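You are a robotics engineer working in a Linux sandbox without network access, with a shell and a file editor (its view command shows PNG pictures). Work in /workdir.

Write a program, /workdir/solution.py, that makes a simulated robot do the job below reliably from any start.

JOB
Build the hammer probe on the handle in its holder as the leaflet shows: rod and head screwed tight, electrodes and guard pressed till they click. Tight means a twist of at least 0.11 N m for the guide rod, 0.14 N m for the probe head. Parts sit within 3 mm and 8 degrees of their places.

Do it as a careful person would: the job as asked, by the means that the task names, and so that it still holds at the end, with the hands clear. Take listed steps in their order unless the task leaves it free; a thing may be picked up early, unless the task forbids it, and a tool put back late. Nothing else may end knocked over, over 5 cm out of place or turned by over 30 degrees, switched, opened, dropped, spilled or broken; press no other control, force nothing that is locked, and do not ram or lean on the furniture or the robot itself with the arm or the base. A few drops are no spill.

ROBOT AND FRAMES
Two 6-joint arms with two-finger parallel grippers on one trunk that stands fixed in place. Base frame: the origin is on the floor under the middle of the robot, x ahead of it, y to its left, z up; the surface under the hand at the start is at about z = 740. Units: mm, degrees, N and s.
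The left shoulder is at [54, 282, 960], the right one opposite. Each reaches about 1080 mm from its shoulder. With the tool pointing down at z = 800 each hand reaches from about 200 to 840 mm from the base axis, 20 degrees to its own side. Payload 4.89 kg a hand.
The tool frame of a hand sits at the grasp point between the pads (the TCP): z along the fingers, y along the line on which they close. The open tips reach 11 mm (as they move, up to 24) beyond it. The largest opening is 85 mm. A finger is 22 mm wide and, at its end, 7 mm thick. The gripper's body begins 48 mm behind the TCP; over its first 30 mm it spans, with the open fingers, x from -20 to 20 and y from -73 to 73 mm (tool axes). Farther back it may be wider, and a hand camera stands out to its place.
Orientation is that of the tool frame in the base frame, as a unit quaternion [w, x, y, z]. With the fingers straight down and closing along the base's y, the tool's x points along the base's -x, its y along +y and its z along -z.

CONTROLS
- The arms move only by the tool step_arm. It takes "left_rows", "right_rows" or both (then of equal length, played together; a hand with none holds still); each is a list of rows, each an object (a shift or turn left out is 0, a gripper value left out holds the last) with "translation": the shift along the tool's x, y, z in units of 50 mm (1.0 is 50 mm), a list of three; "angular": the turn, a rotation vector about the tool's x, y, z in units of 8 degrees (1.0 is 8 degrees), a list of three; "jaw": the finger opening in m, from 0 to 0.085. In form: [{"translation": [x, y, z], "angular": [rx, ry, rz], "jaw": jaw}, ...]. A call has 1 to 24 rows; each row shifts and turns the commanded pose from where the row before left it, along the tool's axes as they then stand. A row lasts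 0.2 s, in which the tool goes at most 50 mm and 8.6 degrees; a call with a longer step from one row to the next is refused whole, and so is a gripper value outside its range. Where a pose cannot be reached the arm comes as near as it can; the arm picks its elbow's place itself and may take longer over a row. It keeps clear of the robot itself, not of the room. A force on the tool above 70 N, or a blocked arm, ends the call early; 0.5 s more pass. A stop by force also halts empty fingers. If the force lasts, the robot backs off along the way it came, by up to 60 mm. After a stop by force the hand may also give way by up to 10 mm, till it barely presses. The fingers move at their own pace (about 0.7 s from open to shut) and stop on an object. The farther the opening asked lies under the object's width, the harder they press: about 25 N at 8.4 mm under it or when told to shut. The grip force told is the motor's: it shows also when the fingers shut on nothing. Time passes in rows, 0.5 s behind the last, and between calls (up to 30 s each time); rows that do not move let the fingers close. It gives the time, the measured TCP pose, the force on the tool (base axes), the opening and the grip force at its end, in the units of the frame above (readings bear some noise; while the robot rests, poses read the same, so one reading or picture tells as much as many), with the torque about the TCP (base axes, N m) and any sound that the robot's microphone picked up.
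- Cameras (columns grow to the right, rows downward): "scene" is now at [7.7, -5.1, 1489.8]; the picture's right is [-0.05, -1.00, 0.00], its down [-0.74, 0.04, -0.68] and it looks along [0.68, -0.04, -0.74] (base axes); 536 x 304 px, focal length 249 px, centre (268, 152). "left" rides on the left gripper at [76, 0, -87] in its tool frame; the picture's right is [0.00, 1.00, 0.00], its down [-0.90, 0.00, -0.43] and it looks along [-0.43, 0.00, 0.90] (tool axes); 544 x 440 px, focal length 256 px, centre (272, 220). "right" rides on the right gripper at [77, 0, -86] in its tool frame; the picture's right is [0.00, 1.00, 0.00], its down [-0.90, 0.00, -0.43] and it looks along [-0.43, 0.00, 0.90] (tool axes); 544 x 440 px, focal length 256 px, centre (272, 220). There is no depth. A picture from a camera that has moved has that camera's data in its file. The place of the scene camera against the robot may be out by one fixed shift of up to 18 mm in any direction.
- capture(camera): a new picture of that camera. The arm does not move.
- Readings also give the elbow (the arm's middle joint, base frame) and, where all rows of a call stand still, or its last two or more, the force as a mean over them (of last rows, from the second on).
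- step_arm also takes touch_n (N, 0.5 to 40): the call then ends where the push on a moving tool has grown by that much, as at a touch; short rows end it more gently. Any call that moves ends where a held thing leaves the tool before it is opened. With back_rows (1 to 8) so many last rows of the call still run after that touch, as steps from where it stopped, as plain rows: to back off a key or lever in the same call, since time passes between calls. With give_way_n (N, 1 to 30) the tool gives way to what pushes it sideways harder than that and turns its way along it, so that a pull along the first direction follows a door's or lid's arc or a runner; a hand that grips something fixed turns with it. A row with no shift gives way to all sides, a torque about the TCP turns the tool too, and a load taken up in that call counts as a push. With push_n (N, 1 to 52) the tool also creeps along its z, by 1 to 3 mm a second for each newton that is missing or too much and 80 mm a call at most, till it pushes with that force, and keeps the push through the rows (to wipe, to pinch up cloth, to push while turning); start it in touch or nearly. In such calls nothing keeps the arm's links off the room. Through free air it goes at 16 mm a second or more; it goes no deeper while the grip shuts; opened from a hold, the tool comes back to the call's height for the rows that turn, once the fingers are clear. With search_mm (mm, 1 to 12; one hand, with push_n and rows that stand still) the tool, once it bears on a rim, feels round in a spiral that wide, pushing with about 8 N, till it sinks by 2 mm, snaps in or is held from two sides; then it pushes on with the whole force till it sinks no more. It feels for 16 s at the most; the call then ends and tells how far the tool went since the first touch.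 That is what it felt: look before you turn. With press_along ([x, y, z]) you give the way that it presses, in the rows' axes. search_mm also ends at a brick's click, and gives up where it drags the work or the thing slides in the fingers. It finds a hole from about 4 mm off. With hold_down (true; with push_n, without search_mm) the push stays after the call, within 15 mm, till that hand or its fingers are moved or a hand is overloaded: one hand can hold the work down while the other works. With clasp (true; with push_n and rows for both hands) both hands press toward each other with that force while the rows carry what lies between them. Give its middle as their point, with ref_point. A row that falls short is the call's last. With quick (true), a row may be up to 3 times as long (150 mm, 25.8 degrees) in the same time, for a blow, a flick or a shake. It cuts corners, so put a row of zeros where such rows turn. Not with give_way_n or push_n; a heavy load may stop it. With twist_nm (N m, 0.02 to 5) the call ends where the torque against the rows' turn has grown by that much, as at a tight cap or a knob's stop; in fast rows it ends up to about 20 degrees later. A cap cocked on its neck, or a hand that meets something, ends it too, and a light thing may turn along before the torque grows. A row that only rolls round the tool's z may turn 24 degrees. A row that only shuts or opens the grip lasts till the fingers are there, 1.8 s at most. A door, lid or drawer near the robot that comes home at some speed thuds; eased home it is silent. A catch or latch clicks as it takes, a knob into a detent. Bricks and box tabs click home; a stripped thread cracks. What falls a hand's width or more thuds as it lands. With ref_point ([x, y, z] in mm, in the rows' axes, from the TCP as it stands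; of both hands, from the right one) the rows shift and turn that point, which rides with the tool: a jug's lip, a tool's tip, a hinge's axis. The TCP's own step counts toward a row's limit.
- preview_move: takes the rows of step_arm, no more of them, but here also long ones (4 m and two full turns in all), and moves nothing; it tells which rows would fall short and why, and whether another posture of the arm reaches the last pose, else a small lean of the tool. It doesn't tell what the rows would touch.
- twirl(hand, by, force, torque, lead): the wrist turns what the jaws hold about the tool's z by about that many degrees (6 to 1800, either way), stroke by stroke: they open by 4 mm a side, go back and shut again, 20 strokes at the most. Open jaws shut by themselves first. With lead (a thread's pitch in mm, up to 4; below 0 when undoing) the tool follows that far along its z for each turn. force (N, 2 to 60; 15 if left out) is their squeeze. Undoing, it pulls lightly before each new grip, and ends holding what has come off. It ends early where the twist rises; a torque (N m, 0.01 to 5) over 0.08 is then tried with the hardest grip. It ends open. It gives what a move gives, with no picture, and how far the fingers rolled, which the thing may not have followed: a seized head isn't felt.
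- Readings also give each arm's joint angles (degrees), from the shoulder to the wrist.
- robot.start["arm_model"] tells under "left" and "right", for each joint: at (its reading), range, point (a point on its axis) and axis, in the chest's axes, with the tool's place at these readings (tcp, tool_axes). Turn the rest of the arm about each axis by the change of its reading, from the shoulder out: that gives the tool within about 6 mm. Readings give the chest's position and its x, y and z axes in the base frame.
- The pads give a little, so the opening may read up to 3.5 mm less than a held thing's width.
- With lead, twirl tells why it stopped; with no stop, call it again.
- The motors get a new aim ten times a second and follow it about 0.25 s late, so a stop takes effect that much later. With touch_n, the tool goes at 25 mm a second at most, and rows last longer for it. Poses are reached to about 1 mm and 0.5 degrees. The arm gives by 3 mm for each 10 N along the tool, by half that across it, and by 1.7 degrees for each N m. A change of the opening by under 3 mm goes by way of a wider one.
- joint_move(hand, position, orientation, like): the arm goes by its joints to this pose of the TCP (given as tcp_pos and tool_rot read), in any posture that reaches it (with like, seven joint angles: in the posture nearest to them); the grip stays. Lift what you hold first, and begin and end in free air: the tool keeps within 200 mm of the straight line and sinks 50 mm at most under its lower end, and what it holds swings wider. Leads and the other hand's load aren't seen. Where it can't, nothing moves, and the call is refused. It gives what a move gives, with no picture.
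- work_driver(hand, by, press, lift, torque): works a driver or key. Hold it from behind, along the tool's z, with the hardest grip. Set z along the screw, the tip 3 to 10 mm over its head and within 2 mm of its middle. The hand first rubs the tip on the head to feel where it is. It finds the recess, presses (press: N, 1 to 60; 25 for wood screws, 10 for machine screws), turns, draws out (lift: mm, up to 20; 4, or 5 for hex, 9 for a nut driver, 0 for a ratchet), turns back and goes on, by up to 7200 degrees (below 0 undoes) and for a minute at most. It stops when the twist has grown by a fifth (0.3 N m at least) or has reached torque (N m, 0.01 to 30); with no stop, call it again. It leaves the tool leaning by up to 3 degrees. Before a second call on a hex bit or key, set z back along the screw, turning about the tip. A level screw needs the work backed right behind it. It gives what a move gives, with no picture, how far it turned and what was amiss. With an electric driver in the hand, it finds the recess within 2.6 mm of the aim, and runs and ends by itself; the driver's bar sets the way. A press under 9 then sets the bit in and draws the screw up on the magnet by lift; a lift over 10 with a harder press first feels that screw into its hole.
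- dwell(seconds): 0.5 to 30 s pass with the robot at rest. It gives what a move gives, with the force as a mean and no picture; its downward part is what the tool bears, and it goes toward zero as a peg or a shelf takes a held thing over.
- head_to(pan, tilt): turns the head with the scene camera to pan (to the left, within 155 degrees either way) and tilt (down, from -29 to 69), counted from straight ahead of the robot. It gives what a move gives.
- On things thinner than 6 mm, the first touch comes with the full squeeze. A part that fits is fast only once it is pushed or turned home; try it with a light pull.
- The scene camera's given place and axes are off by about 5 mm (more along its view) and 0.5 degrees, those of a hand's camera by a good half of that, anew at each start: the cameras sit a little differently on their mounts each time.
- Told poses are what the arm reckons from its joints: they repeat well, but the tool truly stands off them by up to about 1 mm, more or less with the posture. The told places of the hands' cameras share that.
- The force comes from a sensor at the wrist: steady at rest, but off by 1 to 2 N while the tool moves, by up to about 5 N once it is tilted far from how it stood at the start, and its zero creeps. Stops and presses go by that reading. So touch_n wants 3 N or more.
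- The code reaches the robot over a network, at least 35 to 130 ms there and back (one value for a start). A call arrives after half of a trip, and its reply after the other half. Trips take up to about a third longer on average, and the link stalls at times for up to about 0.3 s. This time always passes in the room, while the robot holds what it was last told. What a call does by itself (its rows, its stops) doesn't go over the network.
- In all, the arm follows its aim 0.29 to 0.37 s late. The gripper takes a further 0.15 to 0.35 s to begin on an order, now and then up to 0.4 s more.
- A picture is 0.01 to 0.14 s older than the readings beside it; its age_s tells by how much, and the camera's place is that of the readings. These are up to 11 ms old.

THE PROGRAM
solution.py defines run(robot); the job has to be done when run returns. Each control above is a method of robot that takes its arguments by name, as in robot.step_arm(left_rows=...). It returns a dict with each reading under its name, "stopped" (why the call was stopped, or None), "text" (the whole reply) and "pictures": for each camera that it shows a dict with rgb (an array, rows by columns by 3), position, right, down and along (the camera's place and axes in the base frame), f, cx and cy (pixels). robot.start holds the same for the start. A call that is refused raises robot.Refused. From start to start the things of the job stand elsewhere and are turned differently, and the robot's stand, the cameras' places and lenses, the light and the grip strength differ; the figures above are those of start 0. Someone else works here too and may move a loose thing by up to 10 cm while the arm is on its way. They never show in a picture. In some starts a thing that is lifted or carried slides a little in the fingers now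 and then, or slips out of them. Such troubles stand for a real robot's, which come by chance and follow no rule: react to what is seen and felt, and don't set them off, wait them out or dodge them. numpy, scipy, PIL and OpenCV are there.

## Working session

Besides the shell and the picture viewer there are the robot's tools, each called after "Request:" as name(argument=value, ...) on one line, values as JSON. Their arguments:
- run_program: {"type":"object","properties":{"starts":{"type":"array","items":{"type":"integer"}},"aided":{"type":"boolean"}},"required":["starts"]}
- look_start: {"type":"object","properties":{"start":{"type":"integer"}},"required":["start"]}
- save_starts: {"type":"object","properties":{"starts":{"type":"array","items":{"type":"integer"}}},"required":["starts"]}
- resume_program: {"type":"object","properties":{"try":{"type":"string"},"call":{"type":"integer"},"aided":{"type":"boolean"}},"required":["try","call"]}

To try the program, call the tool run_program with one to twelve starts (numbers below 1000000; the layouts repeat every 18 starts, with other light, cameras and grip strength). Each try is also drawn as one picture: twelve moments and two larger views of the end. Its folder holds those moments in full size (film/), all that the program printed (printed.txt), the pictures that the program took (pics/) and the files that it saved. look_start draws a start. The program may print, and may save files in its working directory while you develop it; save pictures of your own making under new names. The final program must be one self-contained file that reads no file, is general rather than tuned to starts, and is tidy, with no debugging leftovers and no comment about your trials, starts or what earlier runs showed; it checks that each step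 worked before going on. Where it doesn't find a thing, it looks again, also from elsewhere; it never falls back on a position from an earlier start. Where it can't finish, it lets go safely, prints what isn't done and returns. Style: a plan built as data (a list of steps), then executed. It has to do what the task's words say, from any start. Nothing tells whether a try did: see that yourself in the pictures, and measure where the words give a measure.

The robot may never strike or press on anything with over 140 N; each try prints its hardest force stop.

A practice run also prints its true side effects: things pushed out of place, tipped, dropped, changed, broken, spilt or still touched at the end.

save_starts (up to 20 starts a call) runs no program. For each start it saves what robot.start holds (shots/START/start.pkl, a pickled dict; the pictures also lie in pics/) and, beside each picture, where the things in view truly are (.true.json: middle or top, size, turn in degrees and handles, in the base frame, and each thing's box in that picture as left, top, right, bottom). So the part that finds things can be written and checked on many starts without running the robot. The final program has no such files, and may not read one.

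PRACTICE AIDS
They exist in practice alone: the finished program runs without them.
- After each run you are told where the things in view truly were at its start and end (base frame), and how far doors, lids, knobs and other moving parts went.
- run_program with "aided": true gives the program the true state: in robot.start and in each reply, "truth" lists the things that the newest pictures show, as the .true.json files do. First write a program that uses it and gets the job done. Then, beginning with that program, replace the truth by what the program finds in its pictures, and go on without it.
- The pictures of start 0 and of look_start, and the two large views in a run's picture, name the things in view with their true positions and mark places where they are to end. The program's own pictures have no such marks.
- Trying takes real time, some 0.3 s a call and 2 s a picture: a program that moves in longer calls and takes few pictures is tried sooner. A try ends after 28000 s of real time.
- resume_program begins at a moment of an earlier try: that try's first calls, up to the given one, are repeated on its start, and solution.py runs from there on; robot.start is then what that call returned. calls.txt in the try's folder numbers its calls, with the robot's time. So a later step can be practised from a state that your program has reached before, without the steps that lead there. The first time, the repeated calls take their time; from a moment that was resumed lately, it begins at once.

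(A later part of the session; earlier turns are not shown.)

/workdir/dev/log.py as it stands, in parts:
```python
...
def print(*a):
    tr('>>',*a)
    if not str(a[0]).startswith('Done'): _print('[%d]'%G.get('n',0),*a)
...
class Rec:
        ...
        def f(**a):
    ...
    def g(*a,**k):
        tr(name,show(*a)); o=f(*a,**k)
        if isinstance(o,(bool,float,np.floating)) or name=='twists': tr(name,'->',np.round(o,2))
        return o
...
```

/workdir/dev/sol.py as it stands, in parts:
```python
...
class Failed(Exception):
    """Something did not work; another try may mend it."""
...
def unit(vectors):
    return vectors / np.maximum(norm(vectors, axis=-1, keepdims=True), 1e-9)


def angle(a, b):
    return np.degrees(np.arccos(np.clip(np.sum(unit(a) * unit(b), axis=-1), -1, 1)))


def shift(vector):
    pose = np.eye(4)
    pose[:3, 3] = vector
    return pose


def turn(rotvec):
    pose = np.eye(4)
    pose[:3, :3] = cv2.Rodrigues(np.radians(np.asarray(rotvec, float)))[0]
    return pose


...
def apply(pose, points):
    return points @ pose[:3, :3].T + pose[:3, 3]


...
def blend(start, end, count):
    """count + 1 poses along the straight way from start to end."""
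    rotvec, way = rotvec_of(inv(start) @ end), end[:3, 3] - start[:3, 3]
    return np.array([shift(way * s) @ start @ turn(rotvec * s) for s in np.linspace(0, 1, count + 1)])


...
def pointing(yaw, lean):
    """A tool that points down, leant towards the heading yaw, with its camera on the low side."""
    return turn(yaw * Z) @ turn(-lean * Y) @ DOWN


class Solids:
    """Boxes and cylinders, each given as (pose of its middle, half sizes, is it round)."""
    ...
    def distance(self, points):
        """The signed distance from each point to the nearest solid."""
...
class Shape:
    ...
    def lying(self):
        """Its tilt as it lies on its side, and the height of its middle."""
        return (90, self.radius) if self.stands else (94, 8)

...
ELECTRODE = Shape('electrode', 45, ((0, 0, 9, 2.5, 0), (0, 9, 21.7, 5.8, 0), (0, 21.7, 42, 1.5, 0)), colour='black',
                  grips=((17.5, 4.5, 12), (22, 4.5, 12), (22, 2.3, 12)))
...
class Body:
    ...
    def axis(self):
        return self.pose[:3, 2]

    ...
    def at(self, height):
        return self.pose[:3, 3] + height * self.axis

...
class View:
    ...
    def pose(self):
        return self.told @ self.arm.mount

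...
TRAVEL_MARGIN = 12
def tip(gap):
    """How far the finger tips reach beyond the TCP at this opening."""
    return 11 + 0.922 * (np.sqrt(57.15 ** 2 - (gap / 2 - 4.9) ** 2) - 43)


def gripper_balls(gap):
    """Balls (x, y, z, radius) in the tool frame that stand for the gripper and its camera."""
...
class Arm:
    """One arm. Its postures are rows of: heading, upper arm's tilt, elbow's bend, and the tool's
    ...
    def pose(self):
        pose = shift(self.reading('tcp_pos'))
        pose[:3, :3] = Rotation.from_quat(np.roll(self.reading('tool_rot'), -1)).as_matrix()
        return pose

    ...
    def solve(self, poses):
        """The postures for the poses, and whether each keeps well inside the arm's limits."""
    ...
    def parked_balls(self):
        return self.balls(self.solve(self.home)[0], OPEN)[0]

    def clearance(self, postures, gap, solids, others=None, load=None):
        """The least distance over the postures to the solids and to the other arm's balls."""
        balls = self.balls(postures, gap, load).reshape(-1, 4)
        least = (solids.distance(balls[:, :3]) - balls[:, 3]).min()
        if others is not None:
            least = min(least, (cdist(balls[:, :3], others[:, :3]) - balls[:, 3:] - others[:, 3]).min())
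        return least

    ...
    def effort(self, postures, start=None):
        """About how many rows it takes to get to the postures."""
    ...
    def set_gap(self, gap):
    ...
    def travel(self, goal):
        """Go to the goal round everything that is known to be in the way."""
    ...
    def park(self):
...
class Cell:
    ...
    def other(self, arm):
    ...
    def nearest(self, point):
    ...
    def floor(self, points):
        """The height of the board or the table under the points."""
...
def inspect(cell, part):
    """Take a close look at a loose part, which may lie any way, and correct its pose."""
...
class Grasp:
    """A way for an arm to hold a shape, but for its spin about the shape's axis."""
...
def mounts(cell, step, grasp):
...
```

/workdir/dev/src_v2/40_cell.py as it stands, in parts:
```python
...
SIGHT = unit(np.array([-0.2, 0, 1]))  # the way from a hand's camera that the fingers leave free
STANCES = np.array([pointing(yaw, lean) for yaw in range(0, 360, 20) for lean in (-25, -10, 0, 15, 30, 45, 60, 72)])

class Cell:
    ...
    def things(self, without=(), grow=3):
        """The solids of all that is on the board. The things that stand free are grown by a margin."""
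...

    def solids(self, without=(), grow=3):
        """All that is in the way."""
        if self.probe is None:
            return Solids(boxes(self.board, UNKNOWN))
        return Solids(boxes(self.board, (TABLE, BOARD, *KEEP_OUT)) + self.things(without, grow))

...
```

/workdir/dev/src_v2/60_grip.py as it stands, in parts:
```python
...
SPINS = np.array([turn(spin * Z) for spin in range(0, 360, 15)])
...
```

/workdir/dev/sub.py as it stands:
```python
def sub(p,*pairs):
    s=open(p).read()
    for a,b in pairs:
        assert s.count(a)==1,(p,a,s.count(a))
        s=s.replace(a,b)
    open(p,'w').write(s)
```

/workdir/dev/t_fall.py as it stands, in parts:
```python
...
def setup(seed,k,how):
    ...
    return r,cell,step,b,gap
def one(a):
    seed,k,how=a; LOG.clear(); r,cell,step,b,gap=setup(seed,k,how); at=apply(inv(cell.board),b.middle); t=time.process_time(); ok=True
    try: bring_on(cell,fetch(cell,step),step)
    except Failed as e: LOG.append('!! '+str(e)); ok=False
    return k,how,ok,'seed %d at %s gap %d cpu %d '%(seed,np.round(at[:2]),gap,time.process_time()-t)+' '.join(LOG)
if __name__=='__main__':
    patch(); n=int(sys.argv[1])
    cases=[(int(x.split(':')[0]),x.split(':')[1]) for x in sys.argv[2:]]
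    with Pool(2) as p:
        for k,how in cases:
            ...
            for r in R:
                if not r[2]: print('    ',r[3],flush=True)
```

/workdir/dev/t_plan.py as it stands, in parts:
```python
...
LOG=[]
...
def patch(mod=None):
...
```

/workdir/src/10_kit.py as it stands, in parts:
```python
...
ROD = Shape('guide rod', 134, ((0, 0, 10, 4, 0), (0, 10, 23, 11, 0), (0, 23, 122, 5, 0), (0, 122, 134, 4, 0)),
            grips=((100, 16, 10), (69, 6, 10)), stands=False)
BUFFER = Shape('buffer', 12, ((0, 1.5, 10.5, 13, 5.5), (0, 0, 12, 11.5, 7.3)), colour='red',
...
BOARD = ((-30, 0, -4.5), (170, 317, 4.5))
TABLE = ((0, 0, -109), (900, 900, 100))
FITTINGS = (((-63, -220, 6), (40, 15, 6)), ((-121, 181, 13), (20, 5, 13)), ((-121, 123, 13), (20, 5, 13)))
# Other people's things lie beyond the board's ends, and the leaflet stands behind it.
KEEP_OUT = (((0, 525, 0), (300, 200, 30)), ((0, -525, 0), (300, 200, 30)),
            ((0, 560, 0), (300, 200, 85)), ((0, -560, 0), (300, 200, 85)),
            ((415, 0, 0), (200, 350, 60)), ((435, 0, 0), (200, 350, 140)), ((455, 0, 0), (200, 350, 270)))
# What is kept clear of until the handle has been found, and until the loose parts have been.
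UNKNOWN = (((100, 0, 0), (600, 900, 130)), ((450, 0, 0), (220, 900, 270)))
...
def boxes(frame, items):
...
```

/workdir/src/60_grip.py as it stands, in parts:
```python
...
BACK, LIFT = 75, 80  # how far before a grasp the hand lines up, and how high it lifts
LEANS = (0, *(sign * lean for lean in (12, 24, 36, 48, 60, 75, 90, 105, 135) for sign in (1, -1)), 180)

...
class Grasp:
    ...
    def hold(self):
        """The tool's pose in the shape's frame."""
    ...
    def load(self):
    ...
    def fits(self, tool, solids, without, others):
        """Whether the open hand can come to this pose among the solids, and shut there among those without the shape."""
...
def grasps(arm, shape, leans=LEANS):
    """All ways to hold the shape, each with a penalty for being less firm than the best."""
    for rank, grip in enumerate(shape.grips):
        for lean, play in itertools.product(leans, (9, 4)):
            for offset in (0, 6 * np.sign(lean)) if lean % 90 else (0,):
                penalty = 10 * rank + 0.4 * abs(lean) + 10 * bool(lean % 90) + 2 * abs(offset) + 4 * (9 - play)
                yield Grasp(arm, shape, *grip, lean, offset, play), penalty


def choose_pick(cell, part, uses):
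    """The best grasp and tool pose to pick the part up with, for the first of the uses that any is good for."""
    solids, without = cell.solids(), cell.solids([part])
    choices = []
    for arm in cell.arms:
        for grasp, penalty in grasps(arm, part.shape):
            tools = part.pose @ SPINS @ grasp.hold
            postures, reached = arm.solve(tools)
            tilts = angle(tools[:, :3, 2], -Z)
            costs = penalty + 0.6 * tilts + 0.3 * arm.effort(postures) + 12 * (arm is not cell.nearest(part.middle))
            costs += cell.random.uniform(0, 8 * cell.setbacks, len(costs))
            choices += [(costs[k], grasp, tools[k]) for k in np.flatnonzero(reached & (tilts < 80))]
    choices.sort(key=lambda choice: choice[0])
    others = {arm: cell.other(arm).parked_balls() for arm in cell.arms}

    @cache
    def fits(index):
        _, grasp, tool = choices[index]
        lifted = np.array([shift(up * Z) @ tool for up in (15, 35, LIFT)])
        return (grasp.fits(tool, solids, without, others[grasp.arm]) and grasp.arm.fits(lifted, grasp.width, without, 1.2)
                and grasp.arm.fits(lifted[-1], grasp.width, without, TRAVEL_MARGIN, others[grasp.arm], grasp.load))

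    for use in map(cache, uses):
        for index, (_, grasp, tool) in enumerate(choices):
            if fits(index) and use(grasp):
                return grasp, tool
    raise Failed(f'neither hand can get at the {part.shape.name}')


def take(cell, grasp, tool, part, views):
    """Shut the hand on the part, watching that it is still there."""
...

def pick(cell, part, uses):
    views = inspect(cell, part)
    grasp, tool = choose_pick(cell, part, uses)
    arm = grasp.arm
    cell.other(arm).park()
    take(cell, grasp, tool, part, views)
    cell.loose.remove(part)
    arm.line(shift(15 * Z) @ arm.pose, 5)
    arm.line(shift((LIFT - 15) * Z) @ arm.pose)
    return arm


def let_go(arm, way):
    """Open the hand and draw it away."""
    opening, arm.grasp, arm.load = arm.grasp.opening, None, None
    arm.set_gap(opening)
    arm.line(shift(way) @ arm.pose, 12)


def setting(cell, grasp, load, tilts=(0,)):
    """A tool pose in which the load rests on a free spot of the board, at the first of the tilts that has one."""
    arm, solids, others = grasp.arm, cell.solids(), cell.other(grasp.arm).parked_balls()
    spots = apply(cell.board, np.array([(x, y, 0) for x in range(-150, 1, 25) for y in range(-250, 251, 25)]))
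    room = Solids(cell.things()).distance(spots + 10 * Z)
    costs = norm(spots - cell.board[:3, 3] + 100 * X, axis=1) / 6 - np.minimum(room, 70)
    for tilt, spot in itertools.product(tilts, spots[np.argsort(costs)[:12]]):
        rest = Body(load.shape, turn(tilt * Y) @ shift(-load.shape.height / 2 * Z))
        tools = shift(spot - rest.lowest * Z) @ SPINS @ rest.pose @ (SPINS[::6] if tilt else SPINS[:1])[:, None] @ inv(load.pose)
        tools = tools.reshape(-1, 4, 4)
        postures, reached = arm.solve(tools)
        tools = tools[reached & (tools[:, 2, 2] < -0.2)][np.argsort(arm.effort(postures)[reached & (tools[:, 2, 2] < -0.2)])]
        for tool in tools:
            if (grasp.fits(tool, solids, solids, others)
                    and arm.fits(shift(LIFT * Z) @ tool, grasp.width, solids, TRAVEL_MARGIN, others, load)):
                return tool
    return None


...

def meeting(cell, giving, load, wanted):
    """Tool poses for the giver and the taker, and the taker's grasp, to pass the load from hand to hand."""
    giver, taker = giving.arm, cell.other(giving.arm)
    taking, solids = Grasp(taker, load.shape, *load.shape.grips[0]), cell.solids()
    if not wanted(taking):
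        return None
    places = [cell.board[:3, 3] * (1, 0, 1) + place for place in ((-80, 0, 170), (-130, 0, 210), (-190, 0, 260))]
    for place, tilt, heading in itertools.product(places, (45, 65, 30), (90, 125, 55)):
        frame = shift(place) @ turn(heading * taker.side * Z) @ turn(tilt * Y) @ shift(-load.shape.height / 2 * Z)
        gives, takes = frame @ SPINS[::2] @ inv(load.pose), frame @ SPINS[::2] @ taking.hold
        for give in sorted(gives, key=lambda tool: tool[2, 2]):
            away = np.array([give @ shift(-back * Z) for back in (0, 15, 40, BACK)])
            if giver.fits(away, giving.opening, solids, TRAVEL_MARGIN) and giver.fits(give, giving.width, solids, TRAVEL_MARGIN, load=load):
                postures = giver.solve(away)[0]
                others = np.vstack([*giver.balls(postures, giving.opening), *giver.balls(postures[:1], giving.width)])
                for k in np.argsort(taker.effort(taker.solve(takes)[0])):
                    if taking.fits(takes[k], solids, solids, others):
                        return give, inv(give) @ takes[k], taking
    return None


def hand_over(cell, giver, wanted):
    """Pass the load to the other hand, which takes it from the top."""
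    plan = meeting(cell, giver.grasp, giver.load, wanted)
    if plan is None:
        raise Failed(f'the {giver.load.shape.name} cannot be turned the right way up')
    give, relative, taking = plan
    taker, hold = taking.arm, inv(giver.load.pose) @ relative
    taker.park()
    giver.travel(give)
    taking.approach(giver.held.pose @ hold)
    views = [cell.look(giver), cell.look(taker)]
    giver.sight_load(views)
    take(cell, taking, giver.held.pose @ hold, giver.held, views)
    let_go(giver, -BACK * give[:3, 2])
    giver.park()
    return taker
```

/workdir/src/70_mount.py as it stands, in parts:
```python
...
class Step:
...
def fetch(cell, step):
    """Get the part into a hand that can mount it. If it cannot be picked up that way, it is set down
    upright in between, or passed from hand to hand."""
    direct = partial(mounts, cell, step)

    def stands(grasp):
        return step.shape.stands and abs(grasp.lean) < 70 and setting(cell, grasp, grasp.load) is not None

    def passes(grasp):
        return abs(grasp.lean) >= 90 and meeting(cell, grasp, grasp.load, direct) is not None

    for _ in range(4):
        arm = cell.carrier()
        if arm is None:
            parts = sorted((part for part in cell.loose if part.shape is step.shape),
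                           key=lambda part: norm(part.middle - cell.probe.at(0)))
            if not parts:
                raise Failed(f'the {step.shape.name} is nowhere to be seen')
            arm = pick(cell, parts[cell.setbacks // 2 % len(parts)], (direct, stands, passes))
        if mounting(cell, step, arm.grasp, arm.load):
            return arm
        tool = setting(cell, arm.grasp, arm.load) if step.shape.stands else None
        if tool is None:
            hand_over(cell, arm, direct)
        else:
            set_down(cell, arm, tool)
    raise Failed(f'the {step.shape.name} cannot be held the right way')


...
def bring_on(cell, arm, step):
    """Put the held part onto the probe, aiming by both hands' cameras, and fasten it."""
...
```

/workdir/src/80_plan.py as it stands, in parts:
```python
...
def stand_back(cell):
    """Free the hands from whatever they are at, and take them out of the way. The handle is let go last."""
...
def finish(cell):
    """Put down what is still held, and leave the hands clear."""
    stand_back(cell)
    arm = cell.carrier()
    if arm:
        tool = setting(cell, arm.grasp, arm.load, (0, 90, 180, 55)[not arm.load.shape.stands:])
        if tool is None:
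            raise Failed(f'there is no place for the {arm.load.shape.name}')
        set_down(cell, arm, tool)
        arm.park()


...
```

```bash
cd /workdir && dev/py - <<'E'
from sub import sub
sub('src/10_kit.py',('grips=((100, 16, 10), (69, 6, 10))','grips=((100, 16, 10), (69, 6, 10), (48, 5, 10))'))
sub('src/40_cell.py',("return Solids(boxes(self.board, (TABLE, BOARD, *KEEP_OUT)) + self.things(without, grow))",
"return Solids(boxes(self.board @ shift(-GRAZE * Z), (TABLE, BOARD)) + self.keep_out() + self.things(without, grow))"),
('''    def solids(self, without=(), grow=3):''','''    def keep_out(self):
        """Other people's things lie beyond the board's ends and the loose parts, and the leaflet stands behind them."""
        _, y, _ = apply(inv(self.board), np.array([body.middle for body in (self.probe, *(self.loose or ()))])).T
        ends = [shift(side * max(BOARD[1][1] + 8, (side * y).max() + 75) * Y) @ turn((90 - 90 * side) * Z) for side in (1, -1)]
        return boxes(self.board, BEHIND) + [item for end in ends for item in boxes(self.board @ end, BEYOND)]

    def solids(self, without=(), grow=3):'''),
('''STANCES =''','''GRAZE = 1  # how much nearer the finger tips may come to the floor than to anything else
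STANCES ='''))
sub('src/10_kit.py',('''# Other people's things lie beyond the board's ends, and the leaflet stands behind it.
KEEP_OUT = (((0, 525, 0), (300, 200, 30)), ((0, -525, 0), (300, 200, 30)),
            ((0, 560, 0), (300, 200, 85)), ((0, -560, 0), (300, 200, 85)),
            ((415, 0, 0), (200, 350, 60)), ((435, 0, 0), (200, 350, 140)), ((455, 0, 0), (200, 350, 270)))
''','''# What is kept clear of behind the board, and beyond each of its ends.
BEHIND = (((415, 0, 0), (200, 350, 60)), ((435, 0, 0), (200, 350, 140)), ((455, 0, 0), (200, 350, 270)))
BEYOND = (((0, 200, 0), (300, 200, 30)), ((0, 235, 0), (300, 200, 85)))
'''))
sub('src/60_grip.py',("for offset in (0, 6 * np.sign(lean)) if lean % 90 else (0,):","for offset in np.sign(lean) * np.array((0, 6, 8) if lean % 90 else (0,)):"),
('''    raise Failed(f'neither hand can get at the {part.shape.name}')''','''    raise Failed(f'neither hand can get at the {part.shape.name}')'''))
sub('dev/t_fall.py',("except Failed as e: LOG.append('!! '+str(e)); ok=False","""except Failed as e:
        LOG.append('!! '+str(e)); ok=False
        try: g,_=choose_pick(cell,b,[lambda g:True]); LOG.append('ANY %s %s %s'%(g.arm.name,g.height,g.lean))
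        except Failed: LOG.append('NONE')"""))
E
python dev/build.py dev/log.py dev/drop.py; time dev/py dev/t_fall.py 36 5:lie 6:lie 0:lie | sed 's/neither hand can get at the//'
```

```text
electrode lie 27 / 36 | setdown 0 handover 0
     seed 1 at [101. -54.] gap 58 cpu 6 !!  electrode ANY right 22 -90
     seed 10 at [34. 62.] gap 20 cpu 9 !!  electrode NONE
     seed 16 at [67. 64.] gap 28 cpu 5 !!  electrode ANY left 22 -90
     seed 17 at [ 19. -75.] gap 25 cpu 6 !!  electrode NONE
     seed 18 at [28. 46.] gap 4 cpu 9 !!  electrode NONE
     seed 19 at [82. 23.] gap 36 cpu 16 !!  electrode ANY right 17.5 -135
     seed 25 at [88. 52.] gap 36 cpu 12 !!  electrode ANY left 22 -90
     seed 30 at [26. 72.] gap 24 cpu 8 !!  electrode NONE
     seed 32 at [157. 103.] gap 138 cpu 4 !!  electrode NONE
electrode lie 18 / 36 | setdown 0 handover 0
     seed 0 at [62. 26.] gap 8 cpu 5 !!  electrode NONE
     seed 4 at [-160.  223.] gap 35 cpu 51 !!  electrode ANY left 22 -90
     seed 6 at [-98. 108.] gap 7 cpu 8 !!  electrode NONE
     seed 10 at [107. -45.] gap 49 cpu 4 !!  electrode NONE
     seed 14 at [ 57. -20.] gap 4 cpu 9 !!  electrode NONE
     seed 15 at [-92. -26.] gap 35 cpu 18 !!  electrode ANY right 17.5 90
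     seed 16 at [-168.  115.] gap 11 cpu 42 !!  electrode ANY left 22 90
     seed 18 at [39. 75.] gap 23 cpu 22 !!  electrode ANY left 17.5 105
     seed 20 at [88. 35.] gap 36 cpu 13 !!  electrode ANY left 22 -90
     seed 22 at [ 105. -269.] gap 117 cpu 22 !!  electrode ANY right 22 -90
     seed 23 at [-51.  39.] gap 0 cpu 8 !!  electrode NONE
     seed 24 at [ 56. -77.] gap 43 cpu 25 !!  electrode ANY right 17.5 90
     seed 25 at [  85. -227.] gap 19 cpu 6 !!  electrode NONE
     seed 27 at [-54. -37.] gap 12 cpu 9 !!  electrode ANY right 22 -135
     seed 28 at [150.  20.] gap 101 cpu 5 !!  electrode NONE
     seed 31 at [-58.  86.] gap 38 cpu 31 !!  electrode ANY left 17.5 -90
     seed 33 at [ -13. -179.] gap 23 cpu 22 !!  electrode ANY right 17.5 -90
     seed 35 at [ 86. -26.] gap 24 cpu 4 !!  electrode NONE
guide rod lie 29 / 36 | setdown 0 handover 29
     seed 1 at [ -15. -102.] gap 2 cpu 6 !!  guide rod NONE
     seed 10 at [-147.  197.] gap 6 cpu 9 !!  guide rod NONE
     seed 14 at [-86. 122.] gap 0 cpu 14 !!  guide rod ANY left 69 105
     seed 15 at [ -74. -161.] gap 5 cpu 7 !!  guide rod NONE
     seed 20 at [ -7. -68.] gap 17 cpu 9 !!  guide rod NONE
     seed 25 at [-90. -51.] gap 20 cpu 8 !!  guide rod NONE
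     seed 29 at [-101.   -4.] gap 3 cpu 9 !!  guide rod NONE
real	5m28.840s
user	10m43.962s
sys	0m0.396s
```

```bash
cd /workdir && dev/py - <<'E'
from sub import sub
s=open('src/60_grip.py').read()
a=s.index('def pick('); b=s.index('def let_go(')
s=s[:a]+'''def shoves(cell, part):
    """The level ways, best first, along which the part can slide to a place with more room."""
    solids, balls, found = cell.solids([part], grow=0), part.balls(), []
    things = Solids(cell.things([part]))
    for way in SHOVE * SPINS[:, :3, 0]:
        room = [(solids.distance(balls[:, :3] + share * way + Z) - balls[:, 3]).min() for share in np.linspace(0, 1, 12)]
        end = part.middle + way
        if min(room) > min(room[0], 1) - 1 and (np.abs(apply(inv(cell.board), end) - BOARD[0]) < np.subtract(BOARD[1], 20))[:2].all():
            gain = min(norm((end - cell.probe.at(0))[:2]), 150) + min((things.distance(balls[:, :3] + way) - balls[:, 3]).min(), 50)
            found.append((gain + cell.random.uniform(0, 8 * cell.setbacks), way))
    return [way for _, way in sorted(found, key=lambda pair: -pair[0])]


def shove(cell, part):
    """Push a part that cannot be grasped to a place with more room, with the tips of the shut fingers."""
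    solids, without, own = cell.solids(), cell.solids([part]), Solids(part.solids(4))
    tips = gripper_balls(0)[gripper_balls(0)[:, 2] > 0]
    for way, arm in itertools.product(shoves(cell, part), sorted(cell.arms, key=lambda each: each is not cell.nearest(part.middle))):
        others = cell.other(arm).parked_balls()
        for stance in STANCES[np.argsort(-np.abs(STANCES[:, 2, 2]), kind='stable')]:
            low = (apply(stance, tips[:, :3])[:, 2] - tips[:, 3]).min()
            tool = shift((part.middle - tip(0) * stance[:3, 2]) * (X + Y) + (cell.floor(part.middle) + 2 - low) * Z) @ stance
            while (own.distance(apply(tool, tips[:, :3])) < tips[:, 3]).any():
                tool = shift(-3 * unit(way)) @ tool
            end = shift(way + 7 * unit(way)) @ tool
            if (arm.fits(blend(tool, end, 6), 0, without, 1.2, others) and arm.fits(blend(end, shift(LIFT * Z) @ end, 3), 0, without, 1.2)
                    and arm.fits(blend(tool @ shift(-BACK * Z), tool, 6), 0, solids, 1.2)
                    and arm.fits(np.array([tool @ shift(-BACK * Z), shift(LIFT * Z) @ end]), 0, solids, TRAVEL_MARGIN)):
                cell.other(arm).park()
                arm.set_gap(0)
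                arm.travel(tool @ shift(-BACK * Z))
                if not arm.line(tool, 5, touch_n=7):
                    arm.line(end, 4, touch_n=10)
                arm.line(shift(-3 * unit(way)) @ arm.pose)
                return arm.line(shift(LIFT * Z) @ arm.pose)


def pick(cell, part, uses):
    views = inspect(cell, part)
    try:
        grasp, tool = choose_pick(cell, part, uses)
    except Failed:
        shove(cell, part)
        raise
    arm = grasp.arm
    cell.other(arm).park()
    take(cell, grasp, tool, part, views)
    cell.loose.remove(part)
    arm.line(shift(15 * Z) @ arm.pose, 5)
    arm.line(shift((LIFT - 15) * Z) @ arm.pose)
    return arm


'''+s[b:]
a=s.index('def setting('); b=s.index('def meeting(')
s=s[:a]+'''def setting(cell, grasp, load, tilts):
    """A tool pose in which the load rests on a free spot of the board, at the first of the tilts that has one."""
    arm, solids, others = grasp.arm, cell.solids(), cell.other(grasp.arm).parked_balls()
    spots = apply(cell.board, np.array([(x, y, 0) for x in range(-150, 1, 25) for y in range(-250, 251, 25)]))
    room = Solids(cell.things()).distance(spots + 10 * Z)
    costs = norm(spots - cell.board[:3, 3] + 130 * X, axis=1) / 6 - np.minimum(room, 80)
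    for tilt, spot in itertools.product(tilts, spots[np.argsort(costs)[:12]]):
        rest = Body(load.shape, turn(tilt * Y) @ shift(-load.shape.height / 2 * Z))
        tools = shift(spot - rest.lowest * Z) @ SPINS @ rest.pose @ (SPINS[::6] if tilt else SPINS[:1])[:, None] @ inv(load.pose)
        tools = tools[tools[..., 2, 2] < -0.2]
        order = cell.random.permutation(len(tools)) if tilt or not len(tools) else np.argsort(arm.effort(arm.solve(tools)[0]))
        for tool in tools[order]:
            if (grasp.fits(tool, solids, solids, others) and arm.fits(shift(5 * Z) @ tool, grasp.width, solids, -2, load=load)
                    and arm.fits(shift(LIFT * Z) @ tool, grasp.width, solids, TRAVEL_MARGIN, others, load)):
                return tool
    return None


def set_down(cell, arm):
    """Put the load on a free spot of the board: upright if that can be done, or else any way."""
    shape = arm.load.shape
    tool = setting(cell, arm.grasp, arm.load, (0, shape.lying[0], 180, 55)[not shape.stands:])
    if tool is None:
        raise Failed(f'there is no place for the {shape.name}')
    cell.other(arm).park()
    arm.travel(shift(LIFT * Z) @ tool)
    arm.line(shift(14 * Z) @ tool)
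    arm.line(shift(-2 * Z) @ tool, 2, touch_n=4)
    cell.loose.append(arm.held)
    let_go(arm, -BACK * tool[:3, 2])


'''+s[b:]
open('src/60_grip.py','w').write(s)
sub('src/60_grip.py',
('''def hand_over(cell, giver, wanted):
    """Pass the load to the other hand, which takes it from the top."""
    plan = meeting(cell, giver.grasp, giver.load, wanted)
    if plan is None:
        raise Failed(f'the {giver.load.shape.name} cannot be turned the right way up')
    give, relative, taking = plan
''','''def hand_over(cell, giver, give, relative, taking):
    """Pass the load to the other hand, which takes it from the top."""
'''),
('''LEANS = (0,''','''SHOVE = 70  # how far a part is pushed to make room for the hand
LEANS = (0,'''))
sub('src/70_mount.py',
('''If it cannot be picked up that way, it is set down
    upright in between, or passed from hand to hand."""''','''If it cannot be picked up that way, it is set down
    upright in between, passed from hand to hand, or else laid where it can be got at better."""'''),
('''setting(cell, grasp, grasp.load) is not None''','''setting(cell, grasp, grasp.load, [0]) is not None'''),
('''(direct, stands, passes))''','''(direct, stands, passes, lambda grasp: True))'''),
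('''        tool = setting(cell, arm.grasp, arm.load) if step.shape.stands else None
        if tool is None:
            hand_over(cell, arm, direct)
        else:
            set_down(cell, arm, tool)
''','''        if not stands(arm.grasp) and (plan := meeting(cell, arm.grasp, arm.load, direct)):
            hand_over(cell, arm, *plan)
        else:
            set_down(cell, arm)
'''))
sub('src/80_plan.py',('''        tool = setting(cell, arm.grasp, arm.load, (0, 90, 180, 55)[not arm.load.shape.stands:])
        if tool is None:
            raise Failed(f'there is no place for the {arm.load.shape.name}')
        set_down(cell, arm, tool)
''','''        set_down(cell, arm)
'''))
s=open('dev/t_fall.py').read()
a=s.index('    try: bring_on'); b=s.index('    return k,how')
s=s[:a]+'''    sh=sol.shove
    def shv(c,p):
        ln=sol.Arm.line; moves=[]
        def line(a,goal,step=15,**o):
            if step==4: moves.append(goal[:3,3]-a.pose[:3,3]); LOG.append('SHOVE%d'%angle(goal[:3,2],-Z))
            return ln(a,goal,step,**o)
        sol.Arm.line=line; sh(c,p); sol.Arm.line=ln
        if moves: p.pose=shift(unit(moves[0])*70)@p.pose
        else: LOG.append('NOSHOVE')
    sol.shove=shv
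    for cell.setbacks in range(3):
        try: bring_on(cell,fetch(cell,step),step); ok=True; break
        except Failed as e:
            LOG.append('!! '+str(e).replace('neither hand can get at the','')); ok=False; stand_back(cell)
            if 'NOSHOVE' in LOG: break
    sol.shove=sh
'''+s[b:]
s=s.replace("if not r[2]: print","if not r[2] or '!!' in r[3] or 'SET_DOWN' in r[3] and how=='lie' and k!=4: print").replace("print('    ',r[3]","print('    ',r[2],r[3]")
open('dev/t_fall.py','w').write(s)
E
python dev/build.py dev/log.py dev/drop.py; time dev/py dev/t_fall.py 36 6:lie 0:lie
```

```text
Still running in the background as job /tmp/bash_jobs.1000/7821c9f5fb32 (pid 5103).
```

```bash
cat /tmp/bash_jobs.1000/7821c9f5fb32/stdout; top -bn1 | head -12
```

```text
top - 21:05:58 up  5:40,  0 users,  load average: 1.13, 1.37, 1.49
Tasks: 85 total, 2 running, 83 sleep, 0 d-sleep, 0 stopped, 0 zombie
%Cpu(s): 48.8 us,  2.3 sy,  0.0 ni, 46.5 id,  0.0 wa,  0.0 hi,  0.0 si,  2.3 st 
MiB Mem :   3984.7 total,   3545.6 free,    427.0 used,    244.2 buff/cache     
MiB Swap:      0.0 total,      0.0 free,      0.0 used.   3557.7 avail Mem 

  PID USER      PR  NI    VIRT    RES    SHR S  %CPU  %MEM     TIME+ COMMAND
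 5109 agent     20   0  381468  80768  18508 R 100.0   2.0  17:49.27 python3.13
    1 root      10 -10   66656  14012   9976 S   0.0   0.3   1:17.69 process_a+
    2 root      20   0       0      0      0 S   0.0   0.0   0:00.00 kthreadd
    3 root      20   0       0      0      0 S   0.0   0.0   0:00.00 pool_work+
    4 root       0 -20       0      0      0 I   0.0   0.0   0:00.00 kworker/R+
```

```bash
cd /workdir && kill -- -$(cat /tmp/bash_jobs.1000/7821c9f5fb32/pid); dev/py - <<'E'
from sub import sub
sub('dev/t_fall.py',("def one(a):\n","""def one(a):
    import signal
    def h(*x): raise TimeoutError
    signal.signal(signal.SIGALRM,h); signal.alarm(100)
    try: return one_(a)
    except TimeoutError: return a[1],a[2],False,'seed %d TIMEOUT '%a[0]+' '.join(LOG)+' '+' '.join(f.name for f in traceback.extract_tb(sys.exc_info()[2]))
    finally: signal.alarm(0)
def one_(a):
"""))
E
time timeout 560 dev/py dev/t_fall.py 24 6:lie
```

```text
electrode lie 18 / 24 | setdown 6 handover 0
     True seed 0 at [62. 26.] gap 8 cpu 3 SHOVE29 !!  electrode ele:l-90@22
     False seed 4 at [-160.  223.] gap 35 cpu 71 ele:l-90@22 SET_DOWN !! there is no place for the electrode SET_DOWN !! there is no place for the electrode SET_DOWN !! there is no place for the electrode
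     True seed 6 at [-98. 108.] gap 7 cpu 5 SHOVE45 !!  electrode ele:l90@22
     True seed 10 at [107. -45.] gap 49 cpu 3 SHOVE9 !!  electrode ele:r-90n@22
     True seed 14 at [ 57. -20.] gap 4 cpu 14 SHOVE45 !!  electrode SHOVE9 !!  electrode ele:l-90@22
     False seed 15 at [-92. -26.] gap 35 cpu 24 ele:r90 SET_DOWN !! there is no place for the electrode SET_DOWN !! there is no place for the electrode SET_DOWN !! there is no place for the electrode
     False seed 16 TIMEOUT ele:l90@22 SET_DOWN one one_ fetch pick choose_pick passes meeting fits fits clearance distance <genexpr> h
     False seed 18 at [39. 75.] gap 23 cpu 32 ele:l105o SET_DOWN !! there is no place for the electrode SET_DOWN !! there is no place for the electrode SET_DOWN !! there is no place for the electrode
     False seed 20 at [88. 35.] gap 36 cpu 26 ele:l-90@22 SET_DOWN !! there is no place for the electrode SET_DOWN !! there is no place for the electrode SET_DOWN !! there is no place for the electrode
     False seed 22 at [ 105. -269.] gap 117 cpu 33 ele:r-90@22 SET_DOWN !! there is no place for the electrode SET_DOWN !! there is no place for the electrode SET_DOWN !! there is no place for the electrode
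     True seed 23 at [-51.  39.] gap 0 cpu 9 SHOVE29 SHOVE29 !!  electrode ele:l-75@22
real	3m4.276s
user	5m37.651s
sys	0m0.382s
```

```bash
cd /workdir && dev/py - <<'E'
from sub import sub
sub('src/60_grip.py',('''    if not wanted(taking):
        return None''','''    if max(taking.width, taking.height - giving.height) < 25 or not wanted(taking):
        return None'''))
E
python dev/build.py dev/log.py dev/drop.py; dev/py - <<'E'
from t_fall import *
patch()
r,cell,step,b,gap=setup(22,6,'lie')
arm=pick(cell,b,[lambda g:True]); g=arm.grasp; load=arm.load
print(load.pose.round(2), g.hold.round(2))
solids,others=cell.solids(),cell.other(arm).parked_balls()
spot=apply(cell.board,np.array([-130,-20,0]))
rest = Body(load.shape, turn(90 * Y) @ shift(-load.shape.height / 2 * Z)); print(rest.lowest)
tools = shift(spot - rest.lowest * Z) @ SPINS @ rest.pose @ (SPINS[::6])[:, None] @ inv(load.pose)
tools = tools[tools[..., 2, 2] < -0.2]; print(tools.shape)
for t in tools[:8]: print(t[:3,3].round(1),g.fits(t,solids,solids,others),arm.clearance(arm.solve(t)[0],g.width,solids), arm.fits(shift(LIFT * Z) @ t, g.width, solids, TRAVEL_MARGIN, others, load))
print(setting(cell,g,load,[90]))
E
```

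```text
[[ -0.     0.     1.   -21.97]
 [  0.71   0.71  -0.    -0.  ]
 [ -0.71   0.71  -0.    21.73]
 [  0.     0.     0.     1.  ]] [[-0.    0.   -1.   21.74]
 [ 0.    1.    0.    0.  ]
 [ 1.    0.   -0.   22.  ]
 [ 0.    0.    0.    1.  ]]
-5.800000000000001
(48, 4, 4)
[579.5 -24.6 770.2] False -28.1893310546875 True
[575.5 -25.3 770.2] False -27.099483489990234 True
[571.9 -27.  770.2] False -26.10920524597168 True
[568.8 -29.5 770.2] False -27.157108306884766 False
[566.4 -32.8 770.2] False -28.476852416992188 True
[565.  -36.5 770.2] False -29.882627487182617 True
[564.6 -40.5 770.2] False -31.327564239501953 True
[565.3 -44.5 770.2] False -32.68973159790039 True
None
```

```bash
cd /workdir && dev/py - <<'E'
from sub import sub
s=open('src/60_grip.py').read()
a=s.index('    for tilt, spot in itertools.product(tilts'); b=s.index('    return None\n\n\ndef set_down')
s=s[:a]+'''    lean = np.degrees(np.arctan2(-load.axis[0], -load.axis[2]))
    for tilt, spot in itertools.product(tilts, spots[np.argsort(costs)[:12]]):
        stance = pointing(0, lean - np.copysign(tilt, lean))
        rest = Body(load.shape, stance @ load.pose)
        tools = shift(spot) @ SPINS @ shift(-rest.middle * (X + Y) - rest.lowest * Z) @ stance
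        efforts = cell.random.random(len(tools)) if tilt else arm.effort(arm.solve(tools)[0])
        for tool in tools[np.argsort(efforts)] if stance[2, 2] < -0.2 else ():
            if (grasp.fits(tool, solids, solids, others) and arm.fits(shift(5 * Z) @ tool, grasp.width, solids, -2, load=load)
                    and arm.fits(shift(LIFT * Z) @ tool, grasp.width, solids, TRAVEL_MARGIN, others, load)):
                return tool
'''+s[b:]
open('src/60_grip.py','w').write(s)
E
python dev/build.py dev/log.py dev/drop.py; time timeout 570 dev/py dev/t_fall.py 36 6:lie 0:lie
```

```text
electrode lie 29 / 36 | setdown 10 handover 0
     True seed 0 at [62. 26.] gap 8 cpu 3 SHOVE29 !!  electrode ele:l-90@22
     False seed 4 at [-160.  223.] gap 35 cpu 63 ele:l-90@22 SET_DOWN ele:r90@22 SET_DOWN ele:r90@22 SET_DOWN ele:r90@22 SET_DOWN !! the electrode cannot be held the right way ele:r90@22 SET_DOWN ele:r90@22 SET_DOWN ele:r90@22 SET_DOWN ele:r90@22 SET_DOWN !! the electrode cannot be held the right way ele:r-90@22 SET_DOWN ele:r-90@22 SET_DOWN ele:r90@22 SET_DOWN ele:r90@22 SET_DOWN !! the electrode cannot be held the right way
     True seed 6 at [-98. 108.] gap 7 cpu 5 SHOVE45 !!  electrode ele:l90@22
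     True seed 10 at [107. -45.] gap 49 cpu 2 SHOVE9 !!  electrode ele:r-90n@22
     True seed 14 at [ 57. -20.] gap 4 cpu 14 SHOVE45 !!  electrode SHOVE9 !!  electrode ele:l-90@22
     False seed 15 at [-92. -26.] gap 35 cpu 60 ele:r90 SET_DOWN ele:r90@22 SET_DOWN ele:r90@22 SET_DOWN ele:r90@22 SET_DOWN !! the electrode cannot be held the right way ele:r90@22 SET_DOWN ele:r90@22 SET_DOWN ele:r90@22 SET_DOWN ele:r90@22 SET_DOWN !! the electrode cannot be held the right way ele:r90@22 SET_DOWN ele:r90@22 SET_DOWN ele:r90@22 SET_DOWN ele:r90@22 SET_DOWN !! the electrode cannot be held the right way
     False seed 16 at [-168.  115.] gap 11 cpu 65 ele:l90@22 SET_DOWN ele:r90@22 SET_DOWN ele:r90@22 SET_DOWN ele:r90@22 SET_DOWN !! the electrode cannot be held the right way ele:r90@22 SET_DOWN ele:r90@22 SET_DOWN ele:r90@22 SET_DOWN ele:r-90@22 SET_DOWN !! the electrode cannot be held the right way ele:r-90@22 SET_DOWN ele:r-90@22 SET_DOWN ele:r-90@22 SET_DOWN ele:r90@22 SET_DOWN !! the electrode cannot be held the right way
     True seed 18 at [39. 75.] gap 23 cpu 6 ele:l105o SET_DOWN ele:l90@22
     False seed 20 at [88. 35.] gap 36 cpu 65 ele:l-90@22 SET_DOWN ele:l-90@22 SET_DOWN ele:l-90@22 SET_DOWN ele:l-90@22 SET_DOWN !! the electrode cannot be held the right way ele:l90@22 SET_DOWN ele:l90@22 SET_DOWN ele:l90@22 SET_DOWN ele:l90@22 SET_DOWN !! the electrode cannot be held the right way ele:l90@22 SET_DOWN ele:l90@22 SET_DOWN ele:l90@22 SET_DOWN ele:l90@22 SET_DOWN !! the electrode cannot be held the right way
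     False seed 22 at [ 105. -269.] gap 117 cpu 61 ele:r-90@22 SET_DOWN ele:r-90@22 SET_DOWN ele:r-90@22 SET_DOWN ele:r-90@22 SET_DOWN !! the electrode cannot be held the right way ele:r90@22 SET_DOWN ele:r90@22 SET_DOWN ele:r90@22 SET_DOWN ele:r90@22 SET_DOWN !! the electrode cannot be held the right way ele:r-90@22 SET_DOWN ele:r-90@22 SET_DOWN ele:r-90@22 SET_DOWN ele:r-90@22 SET_DOWN !! the electrode cannot be held the right way
     True seed 23 at [-51.  39.] gap 0 cpu 8 SHOVE29 !!  electrode ele:l-75@22
     True seed 24 at [ 56. -77.] gap 43 cpu 3 ele:r90 SET_DOWN ele:l-90@22
     True seed 25 at [  85. -227.] gap 19 cpu 3 SHOVE0 !!  electrode ele:r90@22
     True seed 27 at [-54. -37.] gap 12 cpu 4 ele:r-135on@22 SET_DOWN ele:r90@22
     False seed 28 at [150.  20.] gap 101 cpu 2 NOSHOVE !!  electrode
     True seed 31 at [-58.  86.] gap 38 cpu 7 ele:l-90 SET_DOWN ele:r90n@22
     False seed 33 at [ -13. -179.] gap 23 cpu 61 ele:r-90 SET_DOWN ele:r-90@22 SET_DOWN ele:r-90@22 SET_DOWN ele:r-90@22 SET_DOWN !! the electrode cannot be held the right way ele:r-90@22 SET_DOWN ele:r90@22 SET_DOWN ele:r90@22 SET_DOWN ele:r90@22 SET_DOWN !! the electrode cannot be held the right way ele:r90@22 SET_DOWN ele:r90@22 SET_DOWN ele:r90@22 SET_DOWN ele:r90@22 SET_DOWN !! the electrode cannot be held the right way
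     True seed 35 at [ 86. -26.] gap 24 cpu 3 SHOVE24 !!  electrode ele:r90@22
guide rod lie 34 / 36 | setdown 1 handover 34
     False seed 1 at [ -15. -102.] gap 2 cpu 4 NOSHOVE !!  guide rod
     True seed 10 at [-147.  197.] gap 6 cpu 12 SHOVE45 !!  guide rod rod:l-90@48 HAND_OVER rod:r han:l50 rod:r span24 rod:r50@25
     True seed 14 at [-86. 122.] gap 0 cpu 19 rod:l105o@69 SET_DOWN rod:r-90@48 HAND_OVER rod:l han:r50 rod:l span24 rod:l50@25
     True seed 15 at [ -74. -161.] gap 5 cpu 13 SHOVE45 !!  guide rod rod:r-90@69 HAND_OVER rod:l han:r50 rod:l span24 rod:l50@25
     True seed 20 at [ -7. -68.] gap 17 cpu 17 SHOVE24 !!  guide rod SHOVE0 !!  guide rod rod:r-90@69 HAND_OVER rod:l han:r50 rod:l span24 rod:l50@25
     True seed 25 at [-90. -51.] gap 20 cpu 13 SHOVE0 !!  guide rod rod:r90@69 HAND_OVER rod:l han:r50 rod:l span24 rod:l50@25
     False seed 29 at [-101.   -4.] gap 3 cpu 7 NOSHOVE !!  guide rod
real	6m34.578s
user	11m43.396s
sys	0m0.460s
```

```bash
cd /workdir && cat > dev/t_mnt.py <<'E'
from t_fall import *
patch()
for lay in(0,1,2,3,4,5):
    r,cell,step,b,gap=setup(lay,6,'lie'); P=cell.probe.pose.copy(); print(np.round(P[:2,3]),end=' ')
    for spin in range(0,360,30):
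        cell.probe=Body(cell.probe.shape,shift(P[:3,3])@turn(Z*spin))
        print(spin,''.join(a.name[0]+('+' if l>0 else '-') for a in cell.arms for l in(90,-90) if any(mounts(cell,step,Grasp(a,ELECTRODE,22,4.5,12,l,0,p)) for p in(9,4))),end=' | ')
    print()
E
dev/py dev/t_mnt.py; dev/py -c "
import pickle
s=pickle.load(open('/workdir/shots/0/start.pkl','rb'));print(s['arm_model']['left']['range'])"
```

```text
[710.  30.] 0 l+r+ | 30 l+r+ | 60 l+r+ | 90 l+r+ | 120 r+ | 150  | 180  | 210  | 240 l+ | 270 l+r+ | 300 l+l-r+ | 330 l+l-r+ | 
[760. -20.] 0 l+r+ | 30 l+r+ | 60 l+r+ | 90 l+r+ | 120 r+ | 150  | 180  | 210  | 240 l+r+ | 270 l+r+ | 300 l+r+ | 330 l+r+ | 
[710.  80.] 0 l+r+ | 30 l+r+ | 60 l+r+ | 90 l+r+ | 120 l+r+ | 150  | 180  | 210  | 240 l+ | 270 l+l-r+ | 300 l+l-r+ | 330 l+l-r+ | 
[ 710. -120.] 0 l+r+ | 30 l+r+r- | 60 l+r+r- | 90 l+r+r- | 120 r+r- | 150 r- | 180  | 210  | 240 l+r+ | 270 l+r+ | 300 l+r+ | 330 l+r+ | 
[710. -20.] 0 l+r+ | 30 l+r+r- | 60 l+r+ | 90 l+r+ | 120 r+ | 150  | 180  | 210  | 240 l+ | 270 l+r+ | 300 l+r+ | 330 l+r+ | 
[760. -20.] 0 l+r+ | 30 l+r+ | 60 l+r+ | 90 l+r+ | 120 r+ | 150  | 180  | 210  | 240 l+r+ | 270 l+r+ | 300 l+r+ | 330 l+r+ | 
[[-170.0, 170.0], [-95.0, 112.0], [0.0, 0.0], [2.0, 164.0], [-66.0, 273.0], [-170.0, 170.0], [-175.0, 175.0]]
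```

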